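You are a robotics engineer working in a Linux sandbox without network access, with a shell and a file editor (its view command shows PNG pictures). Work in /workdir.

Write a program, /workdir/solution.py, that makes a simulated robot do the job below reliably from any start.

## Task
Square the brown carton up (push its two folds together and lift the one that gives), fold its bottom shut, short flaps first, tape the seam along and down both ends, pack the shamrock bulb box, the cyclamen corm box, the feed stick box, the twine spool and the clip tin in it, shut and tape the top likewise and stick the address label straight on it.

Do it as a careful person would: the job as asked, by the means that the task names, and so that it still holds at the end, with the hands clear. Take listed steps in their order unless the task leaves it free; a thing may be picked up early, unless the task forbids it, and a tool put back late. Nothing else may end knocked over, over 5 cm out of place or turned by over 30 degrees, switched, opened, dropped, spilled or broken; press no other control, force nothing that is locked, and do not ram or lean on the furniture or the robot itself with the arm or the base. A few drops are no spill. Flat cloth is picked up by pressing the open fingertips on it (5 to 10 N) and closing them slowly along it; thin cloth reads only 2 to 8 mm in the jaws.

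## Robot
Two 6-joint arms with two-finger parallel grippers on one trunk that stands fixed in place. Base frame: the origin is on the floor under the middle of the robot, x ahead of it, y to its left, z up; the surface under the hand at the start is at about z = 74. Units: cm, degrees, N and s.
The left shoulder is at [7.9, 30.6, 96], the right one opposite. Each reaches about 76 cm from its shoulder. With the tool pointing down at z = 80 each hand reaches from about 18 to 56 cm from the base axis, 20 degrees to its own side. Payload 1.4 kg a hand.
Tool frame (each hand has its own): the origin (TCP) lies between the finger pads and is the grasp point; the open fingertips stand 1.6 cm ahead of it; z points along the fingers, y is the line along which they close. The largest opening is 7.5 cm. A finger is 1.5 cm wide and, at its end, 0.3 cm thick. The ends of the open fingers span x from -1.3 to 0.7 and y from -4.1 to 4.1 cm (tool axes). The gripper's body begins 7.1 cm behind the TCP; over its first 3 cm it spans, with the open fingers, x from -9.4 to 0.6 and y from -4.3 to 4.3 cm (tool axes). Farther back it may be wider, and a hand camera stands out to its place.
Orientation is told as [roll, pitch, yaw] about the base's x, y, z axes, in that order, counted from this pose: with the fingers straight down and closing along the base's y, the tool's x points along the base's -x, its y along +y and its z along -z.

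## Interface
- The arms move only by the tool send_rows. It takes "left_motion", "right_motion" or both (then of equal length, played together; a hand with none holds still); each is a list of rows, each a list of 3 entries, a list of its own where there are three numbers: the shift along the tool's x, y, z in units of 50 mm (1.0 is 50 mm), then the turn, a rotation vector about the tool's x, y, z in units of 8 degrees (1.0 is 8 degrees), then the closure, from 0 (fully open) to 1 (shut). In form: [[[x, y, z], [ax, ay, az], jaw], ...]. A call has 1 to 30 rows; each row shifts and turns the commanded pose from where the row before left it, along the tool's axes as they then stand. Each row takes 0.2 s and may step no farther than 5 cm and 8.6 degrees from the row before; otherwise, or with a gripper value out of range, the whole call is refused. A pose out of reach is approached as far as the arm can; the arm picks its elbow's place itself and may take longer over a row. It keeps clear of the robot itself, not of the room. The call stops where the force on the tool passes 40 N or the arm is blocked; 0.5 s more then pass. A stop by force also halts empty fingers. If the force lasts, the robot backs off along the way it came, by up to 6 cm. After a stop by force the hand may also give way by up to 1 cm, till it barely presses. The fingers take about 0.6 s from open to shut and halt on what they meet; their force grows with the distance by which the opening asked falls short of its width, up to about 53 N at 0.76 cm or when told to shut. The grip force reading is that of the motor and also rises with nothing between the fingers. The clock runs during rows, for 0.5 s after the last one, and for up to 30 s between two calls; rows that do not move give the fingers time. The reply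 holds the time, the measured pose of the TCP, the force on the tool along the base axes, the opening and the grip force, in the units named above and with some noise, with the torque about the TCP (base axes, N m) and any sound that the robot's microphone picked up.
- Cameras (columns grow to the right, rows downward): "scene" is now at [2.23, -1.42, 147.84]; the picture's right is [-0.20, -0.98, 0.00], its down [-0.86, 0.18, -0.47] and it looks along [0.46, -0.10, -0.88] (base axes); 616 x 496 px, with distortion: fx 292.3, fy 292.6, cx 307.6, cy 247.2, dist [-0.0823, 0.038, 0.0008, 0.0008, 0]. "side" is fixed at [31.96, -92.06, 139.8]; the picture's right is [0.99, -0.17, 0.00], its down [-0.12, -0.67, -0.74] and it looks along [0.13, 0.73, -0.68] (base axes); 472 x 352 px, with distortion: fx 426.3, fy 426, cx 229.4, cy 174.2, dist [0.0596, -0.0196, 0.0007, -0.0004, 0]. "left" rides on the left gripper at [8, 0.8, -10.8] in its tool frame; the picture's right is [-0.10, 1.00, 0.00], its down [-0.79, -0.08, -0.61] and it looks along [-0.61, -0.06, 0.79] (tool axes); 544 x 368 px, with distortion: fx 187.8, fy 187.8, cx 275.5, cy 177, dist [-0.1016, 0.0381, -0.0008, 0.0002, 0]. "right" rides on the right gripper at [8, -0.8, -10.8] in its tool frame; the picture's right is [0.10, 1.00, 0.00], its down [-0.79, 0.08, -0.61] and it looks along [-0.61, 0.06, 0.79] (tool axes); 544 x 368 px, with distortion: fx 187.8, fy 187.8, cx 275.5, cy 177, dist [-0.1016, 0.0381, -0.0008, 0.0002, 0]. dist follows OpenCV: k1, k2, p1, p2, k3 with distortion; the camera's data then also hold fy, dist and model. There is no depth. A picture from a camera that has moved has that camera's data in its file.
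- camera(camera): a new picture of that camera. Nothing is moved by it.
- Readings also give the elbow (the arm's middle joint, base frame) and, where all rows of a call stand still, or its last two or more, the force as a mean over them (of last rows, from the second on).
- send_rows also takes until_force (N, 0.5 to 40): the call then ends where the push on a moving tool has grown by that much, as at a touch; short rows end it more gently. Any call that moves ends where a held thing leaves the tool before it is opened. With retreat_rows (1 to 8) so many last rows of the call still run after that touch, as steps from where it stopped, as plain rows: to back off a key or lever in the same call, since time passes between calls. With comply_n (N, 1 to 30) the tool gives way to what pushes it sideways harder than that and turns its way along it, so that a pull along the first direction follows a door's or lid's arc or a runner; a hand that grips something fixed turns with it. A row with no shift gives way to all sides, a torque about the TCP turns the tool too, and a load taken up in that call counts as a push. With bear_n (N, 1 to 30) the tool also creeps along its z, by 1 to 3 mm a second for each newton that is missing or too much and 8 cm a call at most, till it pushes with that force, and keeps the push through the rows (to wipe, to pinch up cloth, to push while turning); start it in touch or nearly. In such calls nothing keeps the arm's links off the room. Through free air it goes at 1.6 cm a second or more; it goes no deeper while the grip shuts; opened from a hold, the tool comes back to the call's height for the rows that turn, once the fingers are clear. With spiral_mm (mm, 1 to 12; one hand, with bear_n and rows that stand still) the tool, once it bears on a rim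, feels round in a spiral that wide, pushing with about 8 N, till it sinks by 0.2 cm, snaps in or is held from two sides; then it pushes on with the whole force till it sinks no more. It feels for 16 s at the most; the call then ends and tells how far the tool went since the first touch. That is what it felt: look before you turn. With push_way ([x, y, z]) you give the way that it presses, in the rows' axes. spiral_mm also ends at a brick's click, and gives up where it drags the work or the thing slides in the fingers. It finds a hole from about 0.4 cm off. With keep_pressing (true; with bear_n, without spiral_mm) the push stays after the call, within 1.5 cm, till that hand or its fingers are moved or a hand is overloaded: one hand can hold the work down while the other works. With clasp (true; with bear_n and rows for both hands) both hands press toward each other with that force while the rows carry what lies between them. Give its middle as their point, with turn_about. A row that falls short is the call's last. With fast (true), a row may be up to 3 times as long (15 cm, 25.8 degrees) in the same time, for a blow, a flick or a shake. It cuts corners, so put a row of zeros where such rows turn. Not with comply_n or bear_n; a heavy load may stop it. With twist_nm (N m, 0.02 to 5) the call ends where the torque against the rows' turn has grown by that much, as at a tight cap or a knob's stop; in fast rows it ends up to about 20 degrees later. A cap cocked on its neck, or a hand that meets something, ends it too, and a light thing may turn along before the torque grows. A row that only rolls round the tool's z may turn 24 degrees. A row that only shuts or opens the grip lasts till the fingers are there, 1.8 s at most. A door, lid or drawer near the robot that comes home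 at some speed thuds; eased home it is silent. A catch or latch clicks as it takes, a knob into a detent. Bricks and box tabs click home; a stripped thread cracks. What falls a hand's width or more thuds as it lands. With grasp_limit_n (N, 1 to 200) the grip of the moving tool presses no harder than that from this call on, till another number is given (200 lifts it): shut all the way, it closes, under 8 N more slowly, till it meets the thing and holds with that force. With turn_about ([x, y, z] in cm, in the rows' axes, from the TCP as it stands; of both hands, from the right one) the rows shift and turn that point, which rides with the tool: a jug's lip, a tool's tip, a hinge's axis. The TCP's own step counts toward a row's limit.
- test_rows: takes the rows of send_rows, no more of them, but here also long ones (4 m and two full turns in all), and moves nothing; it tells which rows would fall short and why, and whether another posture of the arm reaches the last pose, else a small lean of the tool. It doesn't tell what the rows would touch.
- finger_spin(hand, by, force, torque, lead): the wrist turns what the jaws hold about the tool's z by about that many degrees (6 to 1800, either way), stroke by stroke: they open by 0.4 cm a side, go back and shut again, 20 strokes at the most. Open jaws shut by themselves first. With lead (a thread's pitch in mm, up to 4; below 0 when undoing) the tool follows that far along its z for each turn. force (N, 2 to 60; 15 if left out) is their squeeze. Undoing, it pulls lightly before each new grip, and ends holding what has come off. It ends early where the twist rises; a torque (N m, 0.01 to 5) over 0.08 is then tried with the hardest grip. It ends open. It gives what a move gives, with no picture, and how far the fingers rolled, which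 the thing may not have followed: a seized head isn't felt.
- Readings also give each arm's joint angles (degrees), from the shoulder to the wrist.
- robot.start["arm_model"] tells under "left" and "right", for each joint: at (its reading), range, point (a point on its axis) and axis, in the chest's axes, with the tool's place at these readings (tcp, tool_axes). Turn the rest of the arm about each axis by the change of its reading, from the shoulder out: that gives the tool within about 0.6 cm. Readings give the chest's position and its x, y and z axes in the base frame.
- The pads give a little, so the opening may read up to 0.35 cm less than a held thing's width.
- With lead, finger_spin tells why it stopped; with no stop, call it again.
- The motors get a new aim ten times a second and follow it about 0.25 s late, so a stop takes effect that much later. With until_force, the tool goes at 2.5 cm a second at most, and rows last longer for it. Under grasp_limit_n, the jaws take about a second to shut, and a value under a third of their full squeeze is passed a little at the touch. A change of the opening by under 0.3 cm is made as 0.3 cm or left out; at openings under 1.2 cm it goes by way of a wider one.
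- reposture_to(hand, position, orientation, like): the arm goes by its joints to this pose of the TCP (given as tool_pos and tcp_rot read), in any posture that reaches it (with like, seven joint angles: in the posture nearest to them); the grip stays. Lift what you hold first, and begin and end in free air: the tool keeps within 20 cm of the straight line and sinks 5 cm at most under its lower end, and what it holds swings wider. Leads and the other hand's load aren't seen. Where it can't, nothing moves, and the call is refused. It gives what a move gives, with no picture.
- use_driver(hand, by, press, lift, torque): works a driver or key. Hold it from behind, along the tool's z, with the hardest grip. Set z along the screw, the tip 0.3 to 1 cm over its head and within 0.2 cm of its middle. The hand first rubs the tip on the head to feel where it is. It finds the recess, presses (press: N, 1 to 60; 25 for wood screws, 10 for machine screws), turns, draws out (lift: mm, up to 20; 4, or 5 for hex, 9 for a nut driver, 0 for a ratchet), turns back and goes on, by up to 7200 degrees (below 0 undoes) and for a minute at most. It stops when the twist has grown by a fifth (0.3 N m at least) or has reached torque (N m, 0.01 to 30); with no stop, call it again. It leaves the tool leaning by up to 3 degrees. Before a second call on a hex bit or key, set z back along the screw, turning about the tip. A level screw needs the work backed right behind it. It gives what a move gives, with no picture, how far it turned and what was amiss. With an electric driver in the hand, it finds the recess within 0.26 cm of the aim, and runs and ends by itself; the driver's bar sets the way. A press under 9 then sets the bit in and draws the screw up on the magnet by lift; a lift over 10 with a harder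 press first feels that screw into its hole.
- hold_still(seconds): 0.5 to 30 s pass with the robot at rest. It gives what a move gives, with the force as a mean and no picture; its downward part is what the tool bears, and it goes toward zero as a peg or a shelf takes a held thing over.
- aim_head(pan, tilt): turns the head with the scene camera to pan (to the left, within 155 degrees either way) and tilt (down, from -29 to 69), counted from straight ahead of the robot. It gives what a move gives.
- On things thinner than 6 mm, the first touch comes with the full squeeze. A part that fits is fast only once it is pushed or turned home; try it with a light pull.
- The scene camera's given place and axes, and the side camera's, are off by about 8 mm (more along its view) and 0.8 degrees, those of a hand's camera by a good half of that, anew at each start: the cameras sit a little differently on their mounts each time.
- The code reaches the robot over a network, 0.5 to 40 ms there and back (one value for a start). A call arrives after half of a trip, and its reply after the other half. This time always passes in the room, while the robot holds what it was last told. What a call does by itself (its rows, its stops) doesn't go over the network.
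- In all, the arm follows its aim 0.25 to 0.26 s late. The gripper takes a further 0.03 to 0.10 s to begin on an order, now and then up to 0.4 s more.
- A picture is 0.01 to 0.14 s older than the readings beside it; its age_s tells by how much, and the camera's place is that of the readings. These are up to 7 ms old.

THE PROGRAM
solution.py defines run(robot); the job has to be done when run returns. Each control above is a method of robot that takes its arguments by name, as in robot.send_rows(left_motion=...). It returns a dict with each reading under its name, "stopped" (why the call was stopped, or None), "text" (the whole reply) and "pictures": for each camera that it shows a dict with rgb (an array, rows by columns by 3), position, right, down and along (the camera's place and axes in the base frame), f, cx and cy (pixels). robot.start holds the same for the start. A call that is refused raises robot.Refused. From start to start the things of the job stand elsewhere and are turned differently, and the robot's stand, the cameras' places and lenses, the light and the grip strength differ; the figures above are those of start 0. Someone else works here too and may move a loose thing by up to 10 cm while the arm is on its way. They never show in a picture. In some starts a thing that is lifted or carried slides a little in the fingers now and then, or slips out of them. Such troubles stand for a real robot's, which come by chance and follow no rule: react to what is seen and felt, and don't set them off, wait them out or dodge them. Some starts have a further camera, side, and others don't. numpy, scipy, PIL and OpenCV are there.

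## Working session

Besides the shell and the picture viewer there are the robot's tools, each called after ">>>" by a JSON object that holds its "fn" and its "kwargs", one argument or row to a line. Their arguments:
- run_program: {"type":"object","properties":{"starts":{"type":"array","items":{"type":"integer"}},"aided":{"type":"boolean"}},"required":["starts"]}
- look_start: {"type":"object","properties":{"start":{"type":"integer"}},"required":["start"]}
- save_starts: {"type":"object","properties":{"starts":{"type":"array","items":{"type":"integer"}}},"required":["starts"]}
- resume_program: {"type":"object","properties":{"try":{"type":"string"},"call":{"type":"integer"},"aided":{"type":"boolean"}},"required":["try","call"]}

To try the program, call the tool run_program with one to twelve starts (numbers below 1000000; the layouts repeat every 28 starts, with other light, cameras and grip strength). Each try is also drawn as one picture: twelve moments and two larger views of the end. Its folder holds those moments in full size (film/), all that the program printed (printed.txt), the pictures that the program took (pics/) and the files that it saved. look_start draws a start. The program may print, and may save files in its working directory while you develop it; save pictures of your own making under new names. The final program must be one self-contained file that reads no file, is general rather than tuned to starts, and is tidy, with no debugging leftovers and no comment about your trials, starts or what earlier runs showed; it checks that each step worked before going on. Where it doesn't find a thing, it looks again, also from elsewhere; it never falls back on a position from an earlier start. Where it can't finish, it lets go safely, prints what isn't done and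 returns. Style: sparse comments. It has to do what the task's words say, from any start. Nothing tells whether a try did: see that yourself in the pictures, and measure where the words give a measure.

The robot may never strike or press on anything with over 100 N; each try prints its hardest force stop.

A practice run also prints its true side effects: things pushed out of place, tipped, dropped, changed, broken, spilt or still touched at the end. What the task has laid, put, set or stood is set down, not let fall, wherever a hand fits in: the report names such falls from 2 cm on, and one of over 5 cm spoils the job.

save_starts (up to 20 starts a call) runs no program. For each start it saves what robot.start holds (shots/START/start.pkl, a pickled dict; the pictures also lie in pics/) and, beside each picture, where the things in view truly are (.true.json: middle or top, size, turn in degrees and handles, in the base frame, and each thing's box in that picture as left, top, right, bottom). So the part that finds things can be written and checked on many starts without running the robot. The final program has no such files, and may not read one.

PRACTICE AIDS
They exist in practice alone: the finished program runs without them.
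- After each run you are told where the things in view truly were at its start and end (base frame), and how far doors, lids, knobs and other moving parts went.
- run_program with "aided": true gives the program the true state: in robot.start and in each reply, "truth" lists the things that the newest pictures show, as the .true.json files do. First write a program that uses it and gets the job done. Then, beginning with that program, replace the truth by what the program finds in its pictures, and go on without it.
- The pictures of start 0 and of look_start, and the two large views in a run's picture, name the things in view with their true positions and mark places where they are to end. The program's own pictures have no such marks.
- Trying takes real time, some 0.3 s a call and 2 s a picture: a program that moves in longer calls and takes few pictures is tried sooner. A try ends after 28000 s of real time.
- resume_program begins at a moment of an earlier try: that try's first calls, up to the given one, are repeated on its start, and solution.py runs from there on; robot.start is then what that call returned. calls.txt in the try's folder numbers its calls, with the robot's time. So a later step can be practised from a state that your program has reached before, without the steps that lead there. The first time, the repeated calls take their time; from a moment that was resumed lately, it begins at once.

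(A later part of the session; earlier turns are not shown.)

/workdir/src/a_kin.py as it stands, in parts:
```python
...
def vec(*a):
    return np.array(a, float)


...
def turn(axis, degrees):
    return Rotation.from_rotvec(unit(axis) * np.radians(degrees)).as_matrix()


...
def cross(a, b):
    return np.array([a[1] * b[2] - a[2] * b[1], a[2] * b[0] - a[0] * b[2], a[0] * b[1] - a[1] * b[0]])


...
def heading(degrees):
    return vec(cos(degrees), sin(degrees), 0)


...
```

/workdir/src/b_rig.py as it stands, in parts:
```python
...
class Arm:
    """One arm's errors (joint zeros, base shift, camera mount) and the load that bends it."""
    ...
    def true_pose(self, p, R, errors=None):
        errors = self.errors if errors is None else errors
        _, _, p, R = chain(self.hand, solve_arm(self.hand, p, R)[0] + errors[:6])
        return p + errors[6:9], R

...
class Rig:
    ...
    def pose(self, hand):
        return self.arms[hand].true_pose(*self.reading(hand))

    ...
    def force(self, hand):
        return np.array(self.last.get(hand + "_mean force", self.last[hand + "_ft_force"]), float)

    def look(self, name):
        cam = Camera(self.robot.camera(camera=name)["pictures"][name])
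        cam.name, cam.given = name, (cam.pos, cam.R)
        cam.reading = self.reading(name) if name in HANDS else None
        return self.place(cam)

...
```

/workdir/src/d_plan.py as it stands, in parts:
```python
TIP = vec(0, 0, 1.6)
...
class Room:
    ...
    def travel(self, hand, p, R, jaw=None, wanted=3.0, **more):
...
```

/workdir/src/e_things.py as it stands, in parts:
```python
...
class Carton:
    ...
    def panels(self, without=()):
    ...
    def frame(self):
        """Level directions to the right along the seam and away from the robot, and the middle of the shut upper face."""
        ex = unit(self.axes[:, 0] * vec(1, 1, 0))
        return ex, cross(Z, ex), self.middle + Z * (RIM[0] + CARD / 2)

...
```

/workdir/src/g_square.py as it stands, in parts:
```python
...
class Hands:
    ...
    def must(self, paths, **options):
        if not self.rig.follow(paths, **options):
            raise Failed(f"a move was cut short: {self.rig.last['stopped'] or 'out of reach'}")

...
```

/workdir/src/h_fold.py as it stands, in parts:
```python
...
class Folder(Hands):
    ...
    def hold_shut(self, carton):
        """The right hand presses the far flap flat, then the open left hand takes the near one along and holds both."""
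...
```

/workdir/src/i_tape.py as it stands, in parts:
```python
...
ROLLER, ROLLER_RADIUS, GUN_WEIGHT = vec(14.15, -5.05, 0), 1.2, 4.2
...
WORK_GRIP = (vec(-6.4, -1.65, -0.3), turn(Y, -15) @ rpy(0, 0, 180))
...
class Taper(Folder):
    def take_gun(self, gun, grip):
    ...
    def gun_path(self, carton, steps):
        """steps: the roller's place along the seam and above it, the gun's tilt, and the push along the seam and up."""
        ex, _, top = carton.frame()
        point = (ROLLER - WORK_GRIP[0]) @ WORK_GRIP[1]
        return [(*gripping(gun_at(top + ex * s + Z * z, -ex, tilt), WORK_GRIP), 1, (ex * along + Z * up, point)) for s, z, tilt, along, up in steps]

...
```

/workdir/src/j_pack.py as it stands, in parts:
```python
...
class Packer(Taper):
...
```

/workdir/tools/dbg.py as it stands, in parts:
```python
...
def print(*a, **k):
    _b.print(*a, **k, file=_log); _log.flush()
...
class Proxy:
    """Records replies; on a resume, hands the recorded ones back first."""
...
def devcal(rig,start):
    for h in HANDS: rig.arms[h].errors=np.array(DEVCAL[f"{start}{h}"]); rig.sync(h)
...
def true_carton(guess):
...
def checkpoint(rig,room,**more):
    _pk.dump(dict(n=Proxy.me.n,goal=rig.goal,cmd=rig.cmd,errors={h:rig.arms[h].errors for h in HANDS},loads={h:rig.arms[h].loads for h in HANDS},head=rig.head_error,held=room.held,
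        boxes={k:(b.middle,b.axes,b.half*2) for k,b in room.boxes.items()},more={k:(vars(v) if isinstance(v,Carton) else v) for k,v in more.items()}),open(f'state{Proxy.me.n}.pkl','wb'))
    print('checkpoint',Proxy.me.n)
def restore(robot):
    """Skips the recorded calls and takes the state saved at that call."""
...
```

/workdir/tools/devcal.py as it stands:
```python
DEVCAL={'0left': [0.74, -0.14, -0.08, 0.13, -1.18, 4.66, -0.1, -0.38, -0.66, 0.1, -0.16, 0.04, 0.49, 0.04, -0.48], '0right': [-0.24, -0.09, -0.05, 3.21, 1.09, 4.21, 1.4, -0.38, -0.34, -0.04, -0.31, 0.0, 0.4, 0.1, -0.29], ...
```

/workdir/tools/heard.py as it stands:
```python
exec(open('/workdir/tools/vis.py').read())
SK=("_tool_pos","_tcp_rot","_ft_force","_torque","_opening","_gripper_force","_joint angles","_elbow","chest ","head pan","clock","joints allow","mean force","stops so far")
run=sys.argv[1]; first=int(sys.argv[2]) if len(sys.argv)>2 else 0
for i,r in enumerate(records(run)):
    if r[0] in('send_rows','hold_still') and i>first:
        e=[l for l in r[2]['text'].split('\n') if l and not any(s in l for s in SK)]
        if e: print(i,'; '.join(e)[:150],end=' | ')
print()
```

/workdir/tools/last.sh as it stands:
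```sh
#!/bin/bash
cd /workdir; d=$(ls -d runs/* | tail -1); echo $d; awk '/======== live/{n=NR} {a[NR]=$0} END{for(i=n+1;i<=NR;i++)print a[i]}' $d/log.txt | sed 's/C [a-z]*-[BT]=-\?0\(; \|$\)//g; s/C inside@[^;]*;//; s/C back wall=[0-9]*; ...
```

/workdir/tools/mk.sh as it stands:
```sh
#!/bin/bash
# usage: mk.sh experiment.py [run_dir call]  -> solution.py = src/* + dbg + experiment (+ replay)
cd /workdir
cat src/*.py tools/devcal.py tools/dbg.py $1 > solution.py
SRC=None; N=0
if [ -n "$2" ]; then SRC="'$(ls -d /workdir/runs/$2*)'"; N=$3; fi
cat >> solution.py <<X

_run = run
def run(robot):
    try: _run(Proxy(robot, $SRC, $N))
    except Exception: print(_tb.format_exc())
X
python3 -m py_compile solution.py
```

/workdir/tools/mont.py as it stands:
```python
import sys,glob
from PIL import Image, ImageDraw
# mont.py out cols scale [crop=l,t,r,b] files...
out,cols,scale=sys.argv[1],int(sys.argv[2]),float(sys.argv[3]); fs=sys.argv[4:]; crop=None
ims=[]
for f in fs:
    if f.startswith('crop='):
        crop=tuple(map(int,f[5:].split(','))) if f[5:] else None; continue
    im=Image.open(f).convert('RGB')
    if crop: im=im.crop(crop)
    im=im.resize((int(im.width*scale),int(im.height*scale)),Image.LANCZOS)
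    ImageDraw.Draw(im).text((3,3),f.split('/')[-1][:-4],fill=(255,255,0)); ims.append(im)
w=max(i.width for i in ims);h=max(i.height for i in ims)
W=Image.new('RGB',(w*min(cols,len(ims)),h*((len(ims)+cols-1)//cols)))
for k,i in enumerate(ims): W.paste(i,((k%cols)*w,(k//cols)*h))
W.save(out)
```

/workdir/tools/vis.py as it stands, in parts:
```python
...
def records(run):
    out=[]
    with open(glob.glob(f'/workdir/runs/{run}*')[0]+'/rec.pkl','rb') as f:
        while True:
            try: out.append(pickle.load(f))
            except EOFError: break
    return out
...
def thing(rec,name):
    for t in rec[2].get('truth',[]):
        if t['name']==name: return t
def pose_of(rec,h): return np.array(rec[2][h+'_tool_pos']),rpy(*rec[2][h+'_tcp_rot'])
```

```bash
cd /workdir && tools/last.sh | cut -c1-150 | grep -v ' cost ' | tail -n +16; python3 tools/heard.py 051 274; python3 tools/zoom.py scene 42,-17,84 22 7 7 160
```

```text
#306 clasp r p[ 44.6 -31.2  79.8] e[-0.2 -0.1 -0.4] rpy[ 62. -36.  -5.] er[0.1 0.5 0.3] F[ 2.7 -8.7 -1.5] m21 o0.0
     carton [ 42.8 -17.6  79.2] moved[-0.   0.  -0.1] turned[-0.  0. -0.] shear 90 flaps [[90, 90, 90, 90], [35, 86, 34, 86]] (10 parts, res 0.1)
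#308 half l p[37.9 -6.2 80. ] e[-0.1 -0.1 -0.3] rpy[  1. -65. -68.] er[-0.  -0.2 -1. ] F[-3.9  7.1  0.1] m39 o5.6
#308 half r p[ 47.3 -31.6  79.9] e[-0.4 -0.1 -0.3] rpy[ 60. -36.  -4.] er[0.6 0.6 0.3] F[ 0.5 -5.4 -0.2] m23 o0.0
     carton [ 43.5 -18.6  79.2] moved[ 0.1  0.2 -0.1] turned[ 0. -0. -1.] shear 90 flaps [[90, 90, 90, 90], [35, 86, 34, 86]] (10 parts, res 0.1)
#310 turned l p[36.4 -8.7 80.6] e[ 0.1 -0.2  0.3] rpy[  0. -66. -57.] er[-0.7 -0.6 -0.6] F[-4.5  6.7  1.1] m34 o5.6
#310 turned r p[ 50.5 -31.8  80. ] e[-0.1 -0.2 -0.3] rpy[ 56. -30.   4.] er[-1.1  0.1  0.2] F[ 0.5 -3.5  0.5] m26 o0.0
     carton [ 44.3 -19.9  79.2] moved[ 0.3  0.1 -0.1] turned[-0. -0. -1.] shear 90 flaps [[90, 90, 90, 90], [35, 86, 34, 86]] (11 parts, res 0.1)
     carton [ 44.3 -19.9  79.2] moved[ 0.3  0.1 -0.1] turned[-0. -0. -1.] shear 90 flaps [[90, 90, 90, 90], [35, 86, 34, 86]] (11 parts, res 0.1)
checkpoint 315
#321 hold l p[ 38.9 -12.9  86.2] e[-0.6 -0.2  0.2] rpy[ -1. -25. -57.] er[-0.5  1.3 -0.2] F[-1.6  0.9 13.6] m33 o7.45
#321 hold r p[ 49.1 -23.6  90. ] e[-0.1  0.1 -0.9] rpy[ 33. -10.  19.] er[-0.1 -1.5 -1.1] F[ 1.1 -0.4 -1. ] m6 o0.0
     carton [ 43.3 -20.6  79.2] moved[-1.1 -0.7 -0. ] turned[ 0.  0. -5.] shear 90 flaps [[90, 90, 90, 90], [90, 90, 88, 90]] (10 parts, res 0.1)
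#329 up l p[ 38.9 -13.   86.3] e[-0.6 -0.3  0.2] rpy[ -1. -25. -57.] er[-0.8  1.  -0.2] F[-3.2  4.2 15.4] m34 o7.45
#329 up r p[ 53.4 -39.  102.5] e[-0.   0.1  0.1] rpy[ 41. -71. -11.] er[ 0.6 -0.3  0.7] F[ 2.8 -4.5 -6.5] m33 o2.17
     >> None heard: rip, snap, rip
     carton [ 43.3 -20.6  79.2] moved[-0. -0.  0.] turned[-0.  0. -0.] shear 90 flaps [[90, 90, 90, 90], [90, 90, 89, 90]] (10 parts, res 0.1)
#339 down l p[43.  -4.4 77.1] e[-2.3  4.3 -8.2] rpy[-44.  -5. -21.] er[14.8  6.2  2. ] F[ 0.   0.4 -0.3] m40 o0.06
#339 down r p[31.1  0.9 91.2] e[ 0.8 -3.8 -1.1] rpy[-80. -23.  94.] er[-10.9  -1.3  -6. ] F[-0.6  0.2 -3.1] m22 o2.17
     carton [22.8 -4.9 74.1] moved[-20.4  15.7  -5.1] turned[ 12. -50. -26.] shear 90 flaps [[90, 90, 90, 90], [53, 88, 52, 88]] (9 parts, res 0.1)
     carton [22.8 -4.9 74. ] moved[-20.4  15.7  -5.2] turned[ 12. -50. -26.] shear 90 flaps [[90, 90, 90, 90], [53, 88, 88, 90]] (5 parts, res 0.1)
     T: red tape gun@[42.1, -55.0, 76.9] y-112.0 t0
checkpoint 353
329 heard: rip, snap, rip | 331 heard: rip | 336 heard: snap | 338 the left forearm leant on something, up to 6 N | 
```

View /workdir/v/a.png

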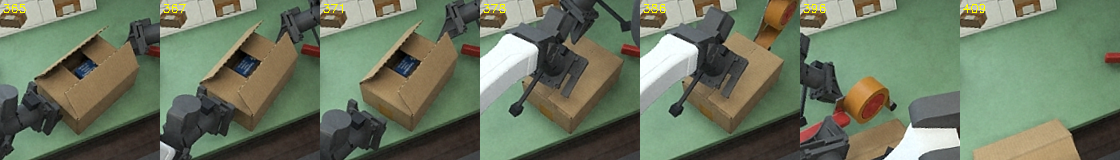

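```bash
cd /workdir && cat > /tmp/s.py <<'E'
exec(open('/workdir/tools/vis.py').read()); exec(open('/workdir/tools/devcal.py').read())
def dump(run,a,b,top,hd):
    R=records(run); ex=heading(hd); ey=cross(Z,ex); A=np.array([ex,ey,Z]); PT=(ROLLER-WORK_GRIP[0])@WORK_GRIP[1]
    arm=Arm('right'); arm.errors=np.array(DEVCAL['4right'])
    for i in range(a,b):
        r=R[i]
        s=f'{i} {r[0]}'
        if 'right_tool_pos' in r[2]:
            p,Q=arm.true_pose(*pose_of(r,'right')); s+=f" roller {A@(p+Q@PT-top)} F {A@np.array(r[2]['right_ft_force'])} FL {A@np.array(r[2]['left_ft_force'])} {r[2].get('heard')}"
        g=thing(r,'red tape gun')
        if g and r[0]=='camera': s+=f" gun {A@(np.array(g['centre'])-top)} {g['yaw']} {g['tilt']}"
        print(s)
dump('051',326,338,vec(43.3,-20.6,84.5),-61.5); print()
dump('047',104,113,vec(43.9,-19.7,92.9),-56)
E
python3 /tmp/s.py; ls runs/051*/film; python3 tools/mont.py v/a.png 3 .7 crop= $(ls runs/051*/film/* | sed -n '7,9p')
```

```text
326 send_rows roller [ 29.74 -32.33  -3.17] F [-0.62 -1.14 -4.9 ] FL [-1.03 -1.49 13.  ] None
327 send_rows roller [16.75 -0.35 -7.05] F [-2.05 -1.05 -5.7 ] FL [-0.85 -1.36 13.4 ] None
328 send_rows roller [14.02 -0.31 -6.91] F [ 2.82  0.17 -4.4 ] FL [-1.18 -1.75 13.8 ] None
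329 send_rows roller [13.24 -0.05 -1.31] F [ 5.29  0.31 -6.5 ] FL [-5.22 -0.81 15.4 ] rip, snap, rip
330 camera gun [21.47 -0.28 10.7 ] 118.0 90
331 send_rows roller [12.39  0.38  1.88] F [ 6.3   2.38 -1.8 ] FL [-0.34 -0.84 13.2 ] rip
332 send_rows roller [11.63 -2.38 -0.22] F [11.4   0.87 -3.8 ] FL [-1.63 -1.96 15.4 ] None
333 send_rows roller [ 4.58 -2.44 -1.47] F [ 4.43  1.24 -3.1 ] FL [ 0.65 -0.69  1.7 ] None
334 send_rows roller [ 1.16 -2.99 -1.79] F [ 3.57  0.91 -2.7 ] FL [-4.54 -4.59 -0.8 ] None
335 send_rows roller [ 0.4  -3.34 -2.09] F [ 1.57  1.42 -3.7 ] FL [-1.05  0.8  -0.1 ] None
336 send_rows roller [-1.57 -6.68 -2.87] F [ 6.66 -0.31 -4.4 ] FL [0.09 3.93 1.5 ] snap
337 send_rows roller [-4.46 -4.82  1.29] F [ 7.34 -2.62 -2.2 ] FL [-1.45  3.41  1.9 ] None

104 send_rows roller [13.89 -0.17 -5.77] F [ 2.5   0.13 -3.5 ] FL [ 1.47  0.57 12.9 ] None
105 send_rows roller [13.12  0.07 -1.25] F [ 4.43 -0.58 -5.3 ] FL [-5.52 -0.5  11.9 ] rip
106 hold_still roller [13.14  0.1  -1.25] F [ 5.4  -0.75 -6.1 ] FL [-5.63  0.06 12.2 ] None
107 camera gun [21.52  0.08 11.  ] 124.0 90
108 send_rows roller [11.65 -0.03  1.64] F [4.85 3.61 0.2 ] FL [ 1.05  0.13 12.7 ] None
109 hold_still roller [11.52  0.08  1.58] F [ 1.81  0.71 -1.4 ] FL [ 1.94  0.02 13.1 ] None
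110 camera gun [18.14  0.07 14.6 ] 122.0 90
111 send_rows roller [-2.08 -0.21  1.47] F [1.92 0.88 4.2 ] FL [-2.75 -0.32 12.  ] rip, rip, rip, rip, rip
112 hold_still roller [-2.08 -0.21  1.46] F [2.47 0.62 2.9 ] FL [-2.58  0.65 11.4 ] None
00_680s.png
01_680s.png
02_722s.png
03_729s.png
04_748s.png
05_753s.png
06_765s.png
07_767s.png
08_796s.png
09_814s.png
10_886s.png
11_886s.png
```

```bash
cd /workdir && cat > exp/e28.py <<'E'
def run(robot):
    rig,room,d=restore(robot); c=d['c']; H=Packer(rig,room); H.carton=c
    gun=(vec(41.9,-54,76.9),turn(Z,-128))
    c=H.hold_shut(c); rig.look('scene'); H.carton=c=true_carton(c)
    H.take_gun(gun,WORK_GRIP)
    ex,ey,top=c.frame(); PT=(ROLLER-WORK_GRIP[0])@WORK_GRIP[1]
    def go(steps,Lf=None,step=.6,pic=False):
        H.must({'right':H.gun_path(c,steps),**({} if Lf is None else {'left':[(None,None,None,(-Z*13+ex*Lf,TIP))]})},step=step,spin=3)
        p,R=rig.pose('right'); r=p+R@PT-top; print(Proxy.me.n,'roller',np.array([ex,ey,Z])@r,'F',np.array([ex,ey,Z])@rig.force('right'),rig.last.get('heard'))
        if pic: rig.look('side')
    room.travel("right", *H.gun_path(c, [(17, -6.5, 12, 0, 0)])[0][:2], extra=c.panels(), wanted=2); checkpoint(rig,room,c=c)
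    go([(13.6,-6.5,12,0,0)],0,pic=1)
    for z in (-6.5,-5.7,-5,-4,-3,-1.5): go([(13.5,z,12,-6,0)],5)
    go([(13.5,0,12,-3,2),(13.4,2.5,10,0,1)],1,pic=1); go([(9,2.5,6,0,0)],1,pic=1); go([(9,1.3,6,0,0),(9,1.3,6,0,-6)],1); go([(1,1.3,0,-1,-6)],1,pic=1)
    checkpoint(rig,room,c=c)
E
tools/mk.sh exp/e28.py 051 315
```

```text
(no output)
```

>>> {"fn": "resume_program", "kwargs": {
  "try": "051_start4",
  "call": 315,
  "aided": true
}}

```text
start 4: the program ran to its end; ended at 830 s after 27 calls; force stops 0; side effects: parcel front top is still touched; sp gun is still touched; feed stick box was let fall 2 cm into its place; picture: runs/052_start4/film.png
truly, at the start (base frame, cm): brown carton middle [49.5, -6.5, 74.2], turned -90.0 degrees; shamrock bulb box middle [50.2, 33.1, 76.0], turned 86.0 degrees; brown carton inside top [45.0, -6.5, 82.8], turned -90.0 degrees; cyclamen corm box middle [58.4, 27.0, 76.0], turned 121.0 degrees; feed stick box middle [41.2, 25.3, 75.2], turned 130.0 degrees; twine spool middle [69.4, 27.5, 75.9], turned 145.0 degrees; clip tin middle [39.6, 13.8, 75.5], turned -174.0 degrees; address label middle [59.0, 14.0, 81.5], turned -90.0 degrees; brown carton front bottom flap middle [40.1, -6.5, 74.2], turned to 0.0 degrees (shut 90.0, open 0.0); brown carton left bottom flap middle [40.5, -3.0, 74.9], turned to 0.0 degrees (shut 90.0, open 0.0); brown carton back bottom flap middle [40.1, -23.5, 75.2], turned to 0.0 degrees (shut 90.0, open 0.0); brown carton left wall middle [49.5, -3.0, 74.9], turned to 2.0 degrees (shut 90.0, open 0.0); brown carton right bottom flap middle [40.5, -27.0, 74.5], turned to -0.0 degrees (shut 90.0, open 0.0); brown carton back wall middle [49.5, -23.5, 75.2], turned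 to 178.0 degrees (shut 90.0, open 0.0); spider plantlet middle [49.9, 73.3, 79.8], turned 90.0 degrees; brown carton right wall middle [49.5, -27.0, 74.5], turned to 2.0 degrees (shut 90.0, open 0.0)
truly, at the end (base frame, cm): address label middle [59.0, 14.0, 81.5], turned -90.0 degrees; brown carton left top flap middle [39.5, -13.7, 83.9], turned to 90.0 degrees (shut 90.0, open 0.0); brown carton left wall middle [37.5, -9.8, 79.2], turned to 89.9 degrees (shut 90.0, open 0.0); red tape gun middle [45.6, -25.9, 99.7], turned 97.0 degrees; brown carton front top flap middle [46.9, -18.7, 84.3], turned to 90.3 degrees (shut 90.0, open 0.0); brown carton back top flap middle [39.1, -22.7, 84.3], turned to 90.3 degrees (shut 90.0, open 0.0); brown carton back wall middle [35.3, -24.6, 79.2], turned to 90.1 degrees (shut 90.0, open 0.0); brown carton right top flap middle [46.6, -27.7, 83.9], turned to 90.0 degrees (shut 90.0, open 0.0); brown carton right wall middle [48.5, -31.6, 79.2], turned to 89.9 degrees (shut 90.0, open 0.0); label feeder middle [61.6, 14.0, 77.7], turned -90.0 degrees; leaflet middle [84.4, -15.0, 87.3], turned -90.0 degrees
truly, parts that move: brown carton front bottom flap turns from 90 (shut) to 0 (open) degrees: 0 at the start, 0 to 90.2 on the way, 90 at the end; brown carton left bottom flap turns from 90 (shut) to 0 (open) degrees: 0 at the start, 0 to 89.9 on the way, 89.7 at the end; brown carton back bottom flap turns from 90 (shut) to 0 (open) degrees: 0 at the start, 0 to 0 on the way, 0 at the end; brown carton left wall turns from 90 (shut) to 0 (open) degrees: 2 at the start, 2 to 89.9 on the way, 89.9 at the end; brown carton right bottom flap turns from 90 (shut) to 0 (open) degrees: -0 at the start, -0 to 89.9 on the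 way, 89.7 at the end; brown carton back wall turns from 90 (shut) to 0 (open) degrees: 178 at the start, 90.1 to 178 on the way, 90.1 at the end; brown carton right wall turns from 90 (shut) to 0 (open) degrees: 2 at the start, 2 to 89.9 on the way, 89.9 at the end; brown carton right top flap turns from 90 (shut) to 0 (open) degrees: 0 at the start, 0 to 126.1 on the way, 90 at the end
```

```bash
cd /workdir && tools/last.sh | cut -c1-150 | grep -v ' cost '; python3 tools/zoom.py side 48,-29,83 13 4 4 260
```

```text
runs/052_start4
     carton [ 43.  -20.7  79.2] moved[-1.3 -0.8 -0. ] turned[ 0.  0. -6.] shear 90 flaps [[90, 90, 90, 90], [90, 90, 88, 90]] (10 parts, res 0.1)
checkpoint 327
328 roller [14.   -0.13 -6.93] F [ 3.22  0.39 -3.5 ] None
330 roller [13.33 -0.15 -6.54] F [ 8.01  0.56 -3.5 ] rip
331 roller [13.31 -0.25 -6.28] F [ 5.68  0.83 -5.9 ] None
332 roller [13.31 -0.25 -5.58] F [ 5.68 -0.06 -5.5 ] rip
333 roller [13.31 -0.28 -4.65] F [ 6.75  0.29 -6.2 ] None
334 roller [13.31 -0.27 -3.66] F [ 6.    1.68 -6.7 ] snap, rip
335 roller [13.27 -0.32 -2.11] F [ 9.26  1.94 -4.9 ] rip
336 roller [13.53  0.25  2.49] F [-1.7  -1.38 -7.3 ] rip
338 roller [9.1  0.01 2.32] F [ 4.12  2.63 -2.6 ] None
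340 roller [9.44 0.16 1.56] F [-0.32 -1.74  0.5 ] rip
341 roller [0.51 0.33 1.63] F [2.02 1.11 5.  ] rip, rip
checkpoint 342
```

View /workdir/v/a.png

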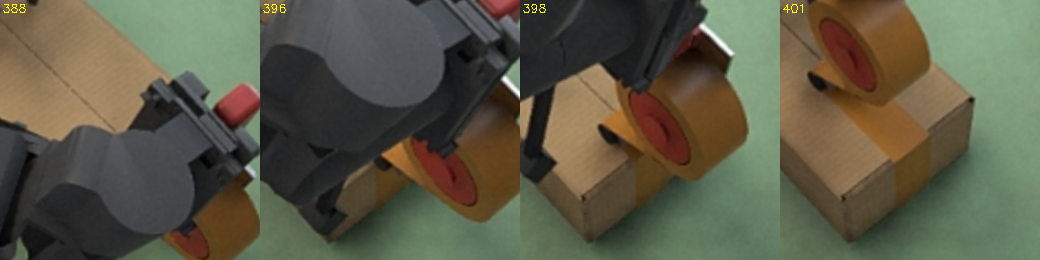

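```bash
cd /workdir; wc -l src/* tools/* exp/e2*.py; ls runs | tail -8
```

```text
  141 src/a_kin.py
  175 src/b_rig.py
   44 src/c_shape.py
  140 src/d_plan.py
   93 src/e_things.py
  114 src/g_square.py
  104 src/h_fold.py
   98 src/i_tape.py
  123 src/j_pack.py
   50 tools/cal.py
  146 tools/dbg.py
    1 tools/devcal.py
   23 tools/drawlay.py
   33 tools/dry.py
   14 tools/grip.py
   24 tools/gunsearch.py
    8 tools/heard.py
    2 tools/last.sh
    8 tools/layouts.py
   10 tools/ls_starts.py
   14 tools/mk.sh
   16 tools/mont.py
    8 tools/off.py
    8 tools/reach.py
    3 tools/sc.sh
   15 tools/tables.py
   30 tools/vis.py
   15 tools/zoom.py
   14 exp/e2.py
   17 exp/e20.py
   17 exp/e21.py
   13 exp/e22.py
   13 exp/e23.py
   23 exp/e24.py
   11 exp/e25.py
    8 exp/e26.py
   14 exp/e27.py
   15 exp/e28.py
 1605 total
045_start4
046_start4
047_start4
048_start4
049_start4
050_start4
051_start4
052_start4
```

```bash
cd /workdir; cat src/a_kin.py src/b_rig.py
```

```text
from functools import lru_cache

import numpy as np
import cv2
from scipy.optimize import least_squares
from scipy.spatial.distance import cdist
from scipy.spatial.transform import Rotation

HANDS = ("left", "right")
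X, Y, Z = np.eye(3)
DOWN = np.diag([-1.0, 1.0, -1.0])


def vec(*a):
    return np.array(a, float)


def unit(v):
    v = np.asarray(v, float)
    return v / np.linalg.norm(v)


def turn(axis, degrees):
    return Rotation.from_rotvec(unit(axis) * np.radians(degrees)).as_matrix()


def rpy(roll, pitch, yaw):
    return Rotation.from_euler("xyz", [roll, pitch, yaw], degrees=True).as_matrix() @ DOWN


def to_rpy(R):
    return Rotation.from_matrix(R @ DOWN).as_euler("xyz", degrees=True)


def rotvec(R):
    return np.degrees(Rotation.from_matrix(R).as_rotvec())


def from_rotvec(v):
    return Rotation.from_rotvec(np.radians(v)).as_matrix()


def aim(z, x):
    """Tool axes with the fingers along z and the camera's side toward x."""
    z = unit(z)
    x = unit(np.asarray(x, float) - z * np.dot(x, z))
    return np.column_stack([x, cross(z, x), z])


def cross(a, b):
    return np.array([a[1] * b[2] - a[2] * b[1], a[2] * b[0] - a[0] * b[2], a[0] * b[1] - a[1] * b[0]])


def sin(degrees):
    return np.sin(np.radians(degrees))


def cos(degrees):
    return np.cos(np.radians(degrees))


def heading(degrees):
    return vec(cos(degrees), sin(degrees), 0)


def bearing(v):
    return np.degrees(np.arctan2(v[1], v[0]))


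def wrap(a, period=360.0):
    return (a + period / 2) % period - period / 2


# Arm: base yaw, three parallel pitch joints, a side bend and a roll.
UPPER, FORE, FORE_BEND, WRIST, HAND, HAND_SIDE = 26.4, 25.22, 13.76, 7.4, 16.65, 4.42
LIMITS = np.array([[-148, 173], [-88, 118], [2, 175], [-88, 88], [-88, 88], [-118, 118]], float)


def shoulder(hand):
    return vec(6, 30 if hand == "left" else -30, 96)


def solve_arm(hand, p, R):
    """Joint angles, their least margin to a limit (degrees) and the elbow and wrist places."""
    w = p - R @ vec(HAND_SIDE, 0, HAND) - shoulder(hand)
    q1 = np.arctan2(w[1], w[0])
    u, n = vec(np.cos(q1), np.sin(q1), 0), vec(-np.sin(q1), np.cos(q1), 0)
    z = R[:, 2]
    pitch = np.arctan2(z @ u, z[2]) % (2 * np.pi)
    q5 = np.arcsin(np.clip(z @ n, -1, 1))
    x0 = u * np.cos(pitch) - Z * np.sin(pitch)
    q6 = np.arctan2(R[:, 0] @ cross(z, x0), R[:, 0] @ x0)
    r, h = w @ u - WRIST * np.sin(pitch) - 2.0, w[2] - WRIST * np.cos(pitch)
    d = np.hypot(r, h)
    c = (d * d - UPPER**2 - FORE**2) / (2 * UPPER * FORE)
    bend = np.arccos(np.clip(c, -1, 1))
    q2 = np.arctan2(r, h) - np.arctan2(FORE * np.sin(bend), UPPER + FORE * np.cos(bend))
    q = np.degrees([q1, q2, bend, 0, q5, q6])
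    q[2] += FORE_BEND
    q[3] = wrap(np.degrees(pitch) - q[1] - q[2])
    low, high = q - LIMITS[:, 0], LIMITS[:, 1] - q
    low[0] = high[0] = 140 - abs(q[0])
    low[2] = np.degrees(bend) - 10 if c < 1 else -10 - 100 * (c - 1)
    elbow = shoulder(hand) + u * (2 + UPPER * np.sin(q2)) + Z * UPPER * np.cos(q2)
    return q, min(low.min(), high.min()), elbow, shoulder(hand) + u * (r + 2) + Z * h


def margin(hand, p, R):
    return solve_arm(hand, np.asarray(p, float), R)[1]


def chain(hand, q):
    """Points on the joint axes, the axes, and the tool's pose."""
    q = np.radians(q)
    u, n = vec(np.cos(q[0]), np.sin(q[0]), 0), vec(-np.sin(q[0]), np.cos(q[0]), 0)
    pitch = q[1] + q[2] + q[3]
    upper, fore, wrist = (u * np.sin(a) + Z * np.cos(a) for a in (q[1], q[1] + q[2] - np.radians(FORE_BEND), pitch))
    points = shoulder(hand) + np.cumsum([0 * u, 2 * u, UPPER * upper, FORE * fore, WRIST * wrist, 0 * u], 0)
    x0 = u * np.cos(pitch) - Z * np.sin(pitch)
    z = wrist * np.cos(q[4]) + n * np.sin(q[4])
    y0 = n * np.cos(q[4]) - wrist * np.sin(q[4])
    x, y = x0 * np.cos(q[5]) + y0 * np.sin(q[5]), y0 * np.cos(q[5]) - x0 * np.sin(q[5])
    return points, np.array([Z, n, n, n, -x0, z]), points[4] + HAND_SIDE * x + HAND * z, np.column_stack([x, y, z])


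def joint_torques(hand, q, point, force):
    points, axes, _, _ = chain(hand, q)
    return (np.cross(point - points, force) * axes).sum(1) / 100


def reachable(hand, p, R, point=np.zeros(3)):
    """The pose itself or, beyond the joints' range, the nearest one that keeps the tool's point in place."""
    q, spare = solve_arm(hand, p, R)[:2]
    if spare >= 5:
        return p, R
    low, high = LIMITS[:, 0] + vec(15, 5.5, 27.5, 5.5, 5.5, 5.5), LIMITS[:, 1] - 5.5

    def miss(q):
        at, axes = chain(hand, q)[2:]
        return np.r_[8 * (at + axes @ point - p - R @ point), rotvec(R.T @ axes)]
    return chain(hand, least_squares(miss, np.clip(q, low + 0.1, high - 0.1), bounds=(low, high), xtol=1e-4).x)[2:]


class Failed(Exception):
    pass


class Camera:
    def __init__(self, data):
        self.rgb = np.ascontiguousarray(data["rgb"])
        self.pos = np.array(data["position"], float)
        axes = np.column_stack([data["right"], data["down"], data["along"]])
        self.R = Rotation.from_matrix(axes).as_matrix()
        self.K = np.array([[data["f"], 0, data["cx"]], [0, data.get("fy", data["f"]), data["cy"]], [0, 0, 1]])
        self.dist = np.array(data.get("dist", np.zeros(5)), float)

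    def project(self, points):
        c = (np.asarray(points, float) - self.pos) @ self.R
        depth = np.maximum(c[..., 2], 1e-3)
        x, y = np.clip(c[..., 0] / depth, -4, 4), np.clip(c[..., 1] / depth, -4, 4)
        k1, k2, p1, p2, k3 = self.dist
        r2 = x * x + y * y
        k = 1 + r2 * (k1 + r2 * (k2 + r2 * k3))
        u = x * k + 2 * p1 * x * y + p2 * (r2 + 2 * x * x)
        v = y * k + p1 * (r2 + 2 * y * y) + 2 * p2 * x * y
        return np.stack([u * self.K[0, 0] + self.K[0, 2], v * self.K[1, 1] + self.K[1, 2]], -1)

    def rays(self, pixels):
        px = np.asarray(pixels, float)
        stop = (cv2.TERM_CRITERIA_COUNT, 20, 0)
        xy = cv2.undistortPointsIter(px.reshape(-1, 1, 2), self.K, self.dist, None, None, stop).reshape(px.shape)
        return np.concatenate([xy, np.ones(px.shape[:-1] + (1,))], -1) @ self.R.T

    def on_plane(self, pixels, point, normal=Z):
        if np.ndim(point) == 0:
            point = Z * point
        d = self.rays(pixels)
        return self.pos + d * (((point - self.pos) @ normal) / (d @ normal))[..., None]


GIVE = np.degrees(1 / vec(80, 80, 80, 10, 10, 10))
NO_PUSH = (np.zeros(3), np.zeros(3))


class Arm:
    """One arm's errors (joint zeros, base shift, camera mount) and the load that bends it."""

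    def __init__(self, hand):
        self.hand = hand
        self.errors = np.zeros(15)
        self.loads = {}

    def true_pose(self, p, R, errors=None):
        errors = self.errors if errors is None else errors
        _, _, p, R = chain(self.hand, solve_arm(self.hand, p, R)[0] + errors[:6])
        return p + errors[6:9], R

    def joints(self, p, R):
        return solve_arm(self.hand, p - self.errors[6:9], R)[0]

    def command(self, p, R, push):
        """The pose to ask for so that the tool comes to p, R, pushing with (force, point in the tool)."""
        q = self.joints(p, R)
        torque = np.zeros(6)
        for force, point in list(self.loads.values()) + [(-push[0], push[1])]:
            torque += joint_torques(self.hand, q, p - self.errors[6:9] + R @ point, force)
        return chain(self.hand, q - self.errors[:6] - GIVE * torque)[2:]

    def reach(self, p, R, push=NO_PUSH):
        """How many degrees the nearest joint stays from its limit."""
        plain = margin(self.hand, p - self.errors[6:9], R)
        return plain if plain < -5 else min(plain + 6, margin(self.hand, *self.command(p, R, push)))


class Rig:
    """Turns way points in true coordinates into rows."""

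    def __init__(self, robot):
        self.robot = robot
        self.last = robot.start
        self.arms = {h: Arm(h) for h in HANDS}
        self.head_error = np.zeros(6)
        self.cmd = {h: self.reading(h) for h in HANDS}
        self.goal = {}
        for h in HANDS:
            self.sync(h, 0.0)

    def sync(self, hand, jaw=None):
        self.goal[hand] = [*self.pose(hand), self.goal[hand][2] if jaw is None else jaw, NO_PUSH]

    def reading(self, hand):
        return np.array(self.last[hand + "_tool_pos"], float), rpy(*self.last[hand + "_tcp_rot"])

    def pose(self, hand):
        return self.arms[hand].true_pose(*self.reading(hand))

    def opening(self, hand):
        return self.last[hand + "_opening"]

    def force(self, hand):
        return np.array(self.last.get(hand + "_mean force", self.last[hand + "_ft_force"]), float)

    def look(self, name):
        cam = Camera(self.robot.camera(camera=name)["pictures"][name])
        cam.name, cam.given = name, (cam.pos, cam.R)
        cam.reading = self.reading(name) if name in HANDS else None
        return self.place(cam)

    def place(self, cam, errors=None):
        pos, R = cam.given
        if cam.name in HANDS:
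            errors = self.arms[cam.name].errors if errors is None else errors
            p0, R0 = cam.reading
            p1, R1 = self.arms[cam.name].true_pose(p0, R0, errors)
            cam.pos = p1 + R1 @ (R0.T @ (pos - p0) + errors[12:])
            cam.R = R1 @ from_rotvec(errors[9:12]) @ R0.T @ R
        elif cam.name == "scene":
            errors = self.head_error if errors is None else errors
            cam.pos, cam.R = pos + R @ errors[3:], R @ from_rotvec(errors[:3])
        return cam

    def wait(self, seconds):
        self.last = self.robot.hold_still(seconds=seconds)

    def head(self, pan, tilt):
        self.last = self.robot.aim_head(pan=float(pan), tilt=float(tilt))

    def follow(self, paths, step=3.0, spin=7.0, **options):
        """paths: for each hand a list of (position, axes, jaw, push); None keeps the value before."""
        now = {h: self.goal[h] for h in paths}
        tracks = {h: [] for h in paths}
        for i in range(max(map(len, paths.values()))):
            goal, count = {}, 1
            for h, path in paths.items():
                given = (tuple(path[i]) if i < len(path) else ()) + (None,) * 4
                goal[h] = [now[h][k] if given[k] is None else given[k] for k in range(4)]
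                far = np.linalg.norm(goal[h][0] - now[h][0]) / step
                round_ = np.linalg.norm(rotvec(now[h][1].T @ goal[h][1])) / spin
                count = max(count, int(np.ceil(max(far, round_) - 1e-6)))
            for h in paths:
                (p0, R0, _, f0), (p1, R1, jaw, f1) = now[h], goal[h]
                twist = rotvec(R0.T @ R1)
                for s in np.arange(1, count + 1) / count:
                    push = (f0[0] + (f1[0] - f0[0]) * s, f1[1] if f1[0].any() else f0[1])
                    tracks[h].append([p0 + (p1 - p0) * s, R0 @ from_rotvec(twist * s), jaw, push])
                now[h] = goal[h]
        return self.play(tracks, options)

    def play(self, tracks, options):
        rows = {h: [] for h in tracks}
        at = {h: self.cmd[h] for h in tracks}
        for i in range(len(next(iter(tracks.values())))):
            to = {h: reachable(h, *self.arms[h].command(t[i][0], t[i][1], t[i][3]), t[i][3][1]) for h, t in tracks.items()}
            twist = {h: rotvec(at[h][1].T @ to[h][1]) for h in tracks}
            count = int(max(max(np.linalg.norm(to[h][0] - at[h][0]) / 4.9, np.linalg.norm(twist[h]) / 8.4) for h in tracks)) + 1
            for h in tracks:
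                shift = (to[h][0] - at[h][0]) / count
                for k in range(count):
                    R = at[h][1] @ from_rotvec(twist[h] * k / count)
                    rows[h].append([(R.T @ shift / 5).tolist(), (twist[h] / count / 8).tolist(), float(tracks[h][i][2])])
            at = to
        total = len(next(iter(rows.values())))
        chunk = int(np.ceil(total / np.ceil(total / 30)))
        for i in range(0, total, chunk):
            self.last = self.robot.send_rows(**{h + "_motion": r[i:i + chunk] for h, r in rows.items()}, **options)
            if self.last["stopped"] or "out of reach" in self.last["text"]:
                for h in tracks:
                    self.cmd[h] = self.reading(h)
                    self.sync(h, rows[h][i:i + chunk][-1][2])
                return False
        for h in tracks:
            self.cmd[h], self.goal[h] = at[h], tracks[h][-1]
        return True

    def move(self, hand, p=None, R=None, jaw=None, push=None, **options):
        return self.follow({hand: [(p, R, jaw, push)]}, **options)
```

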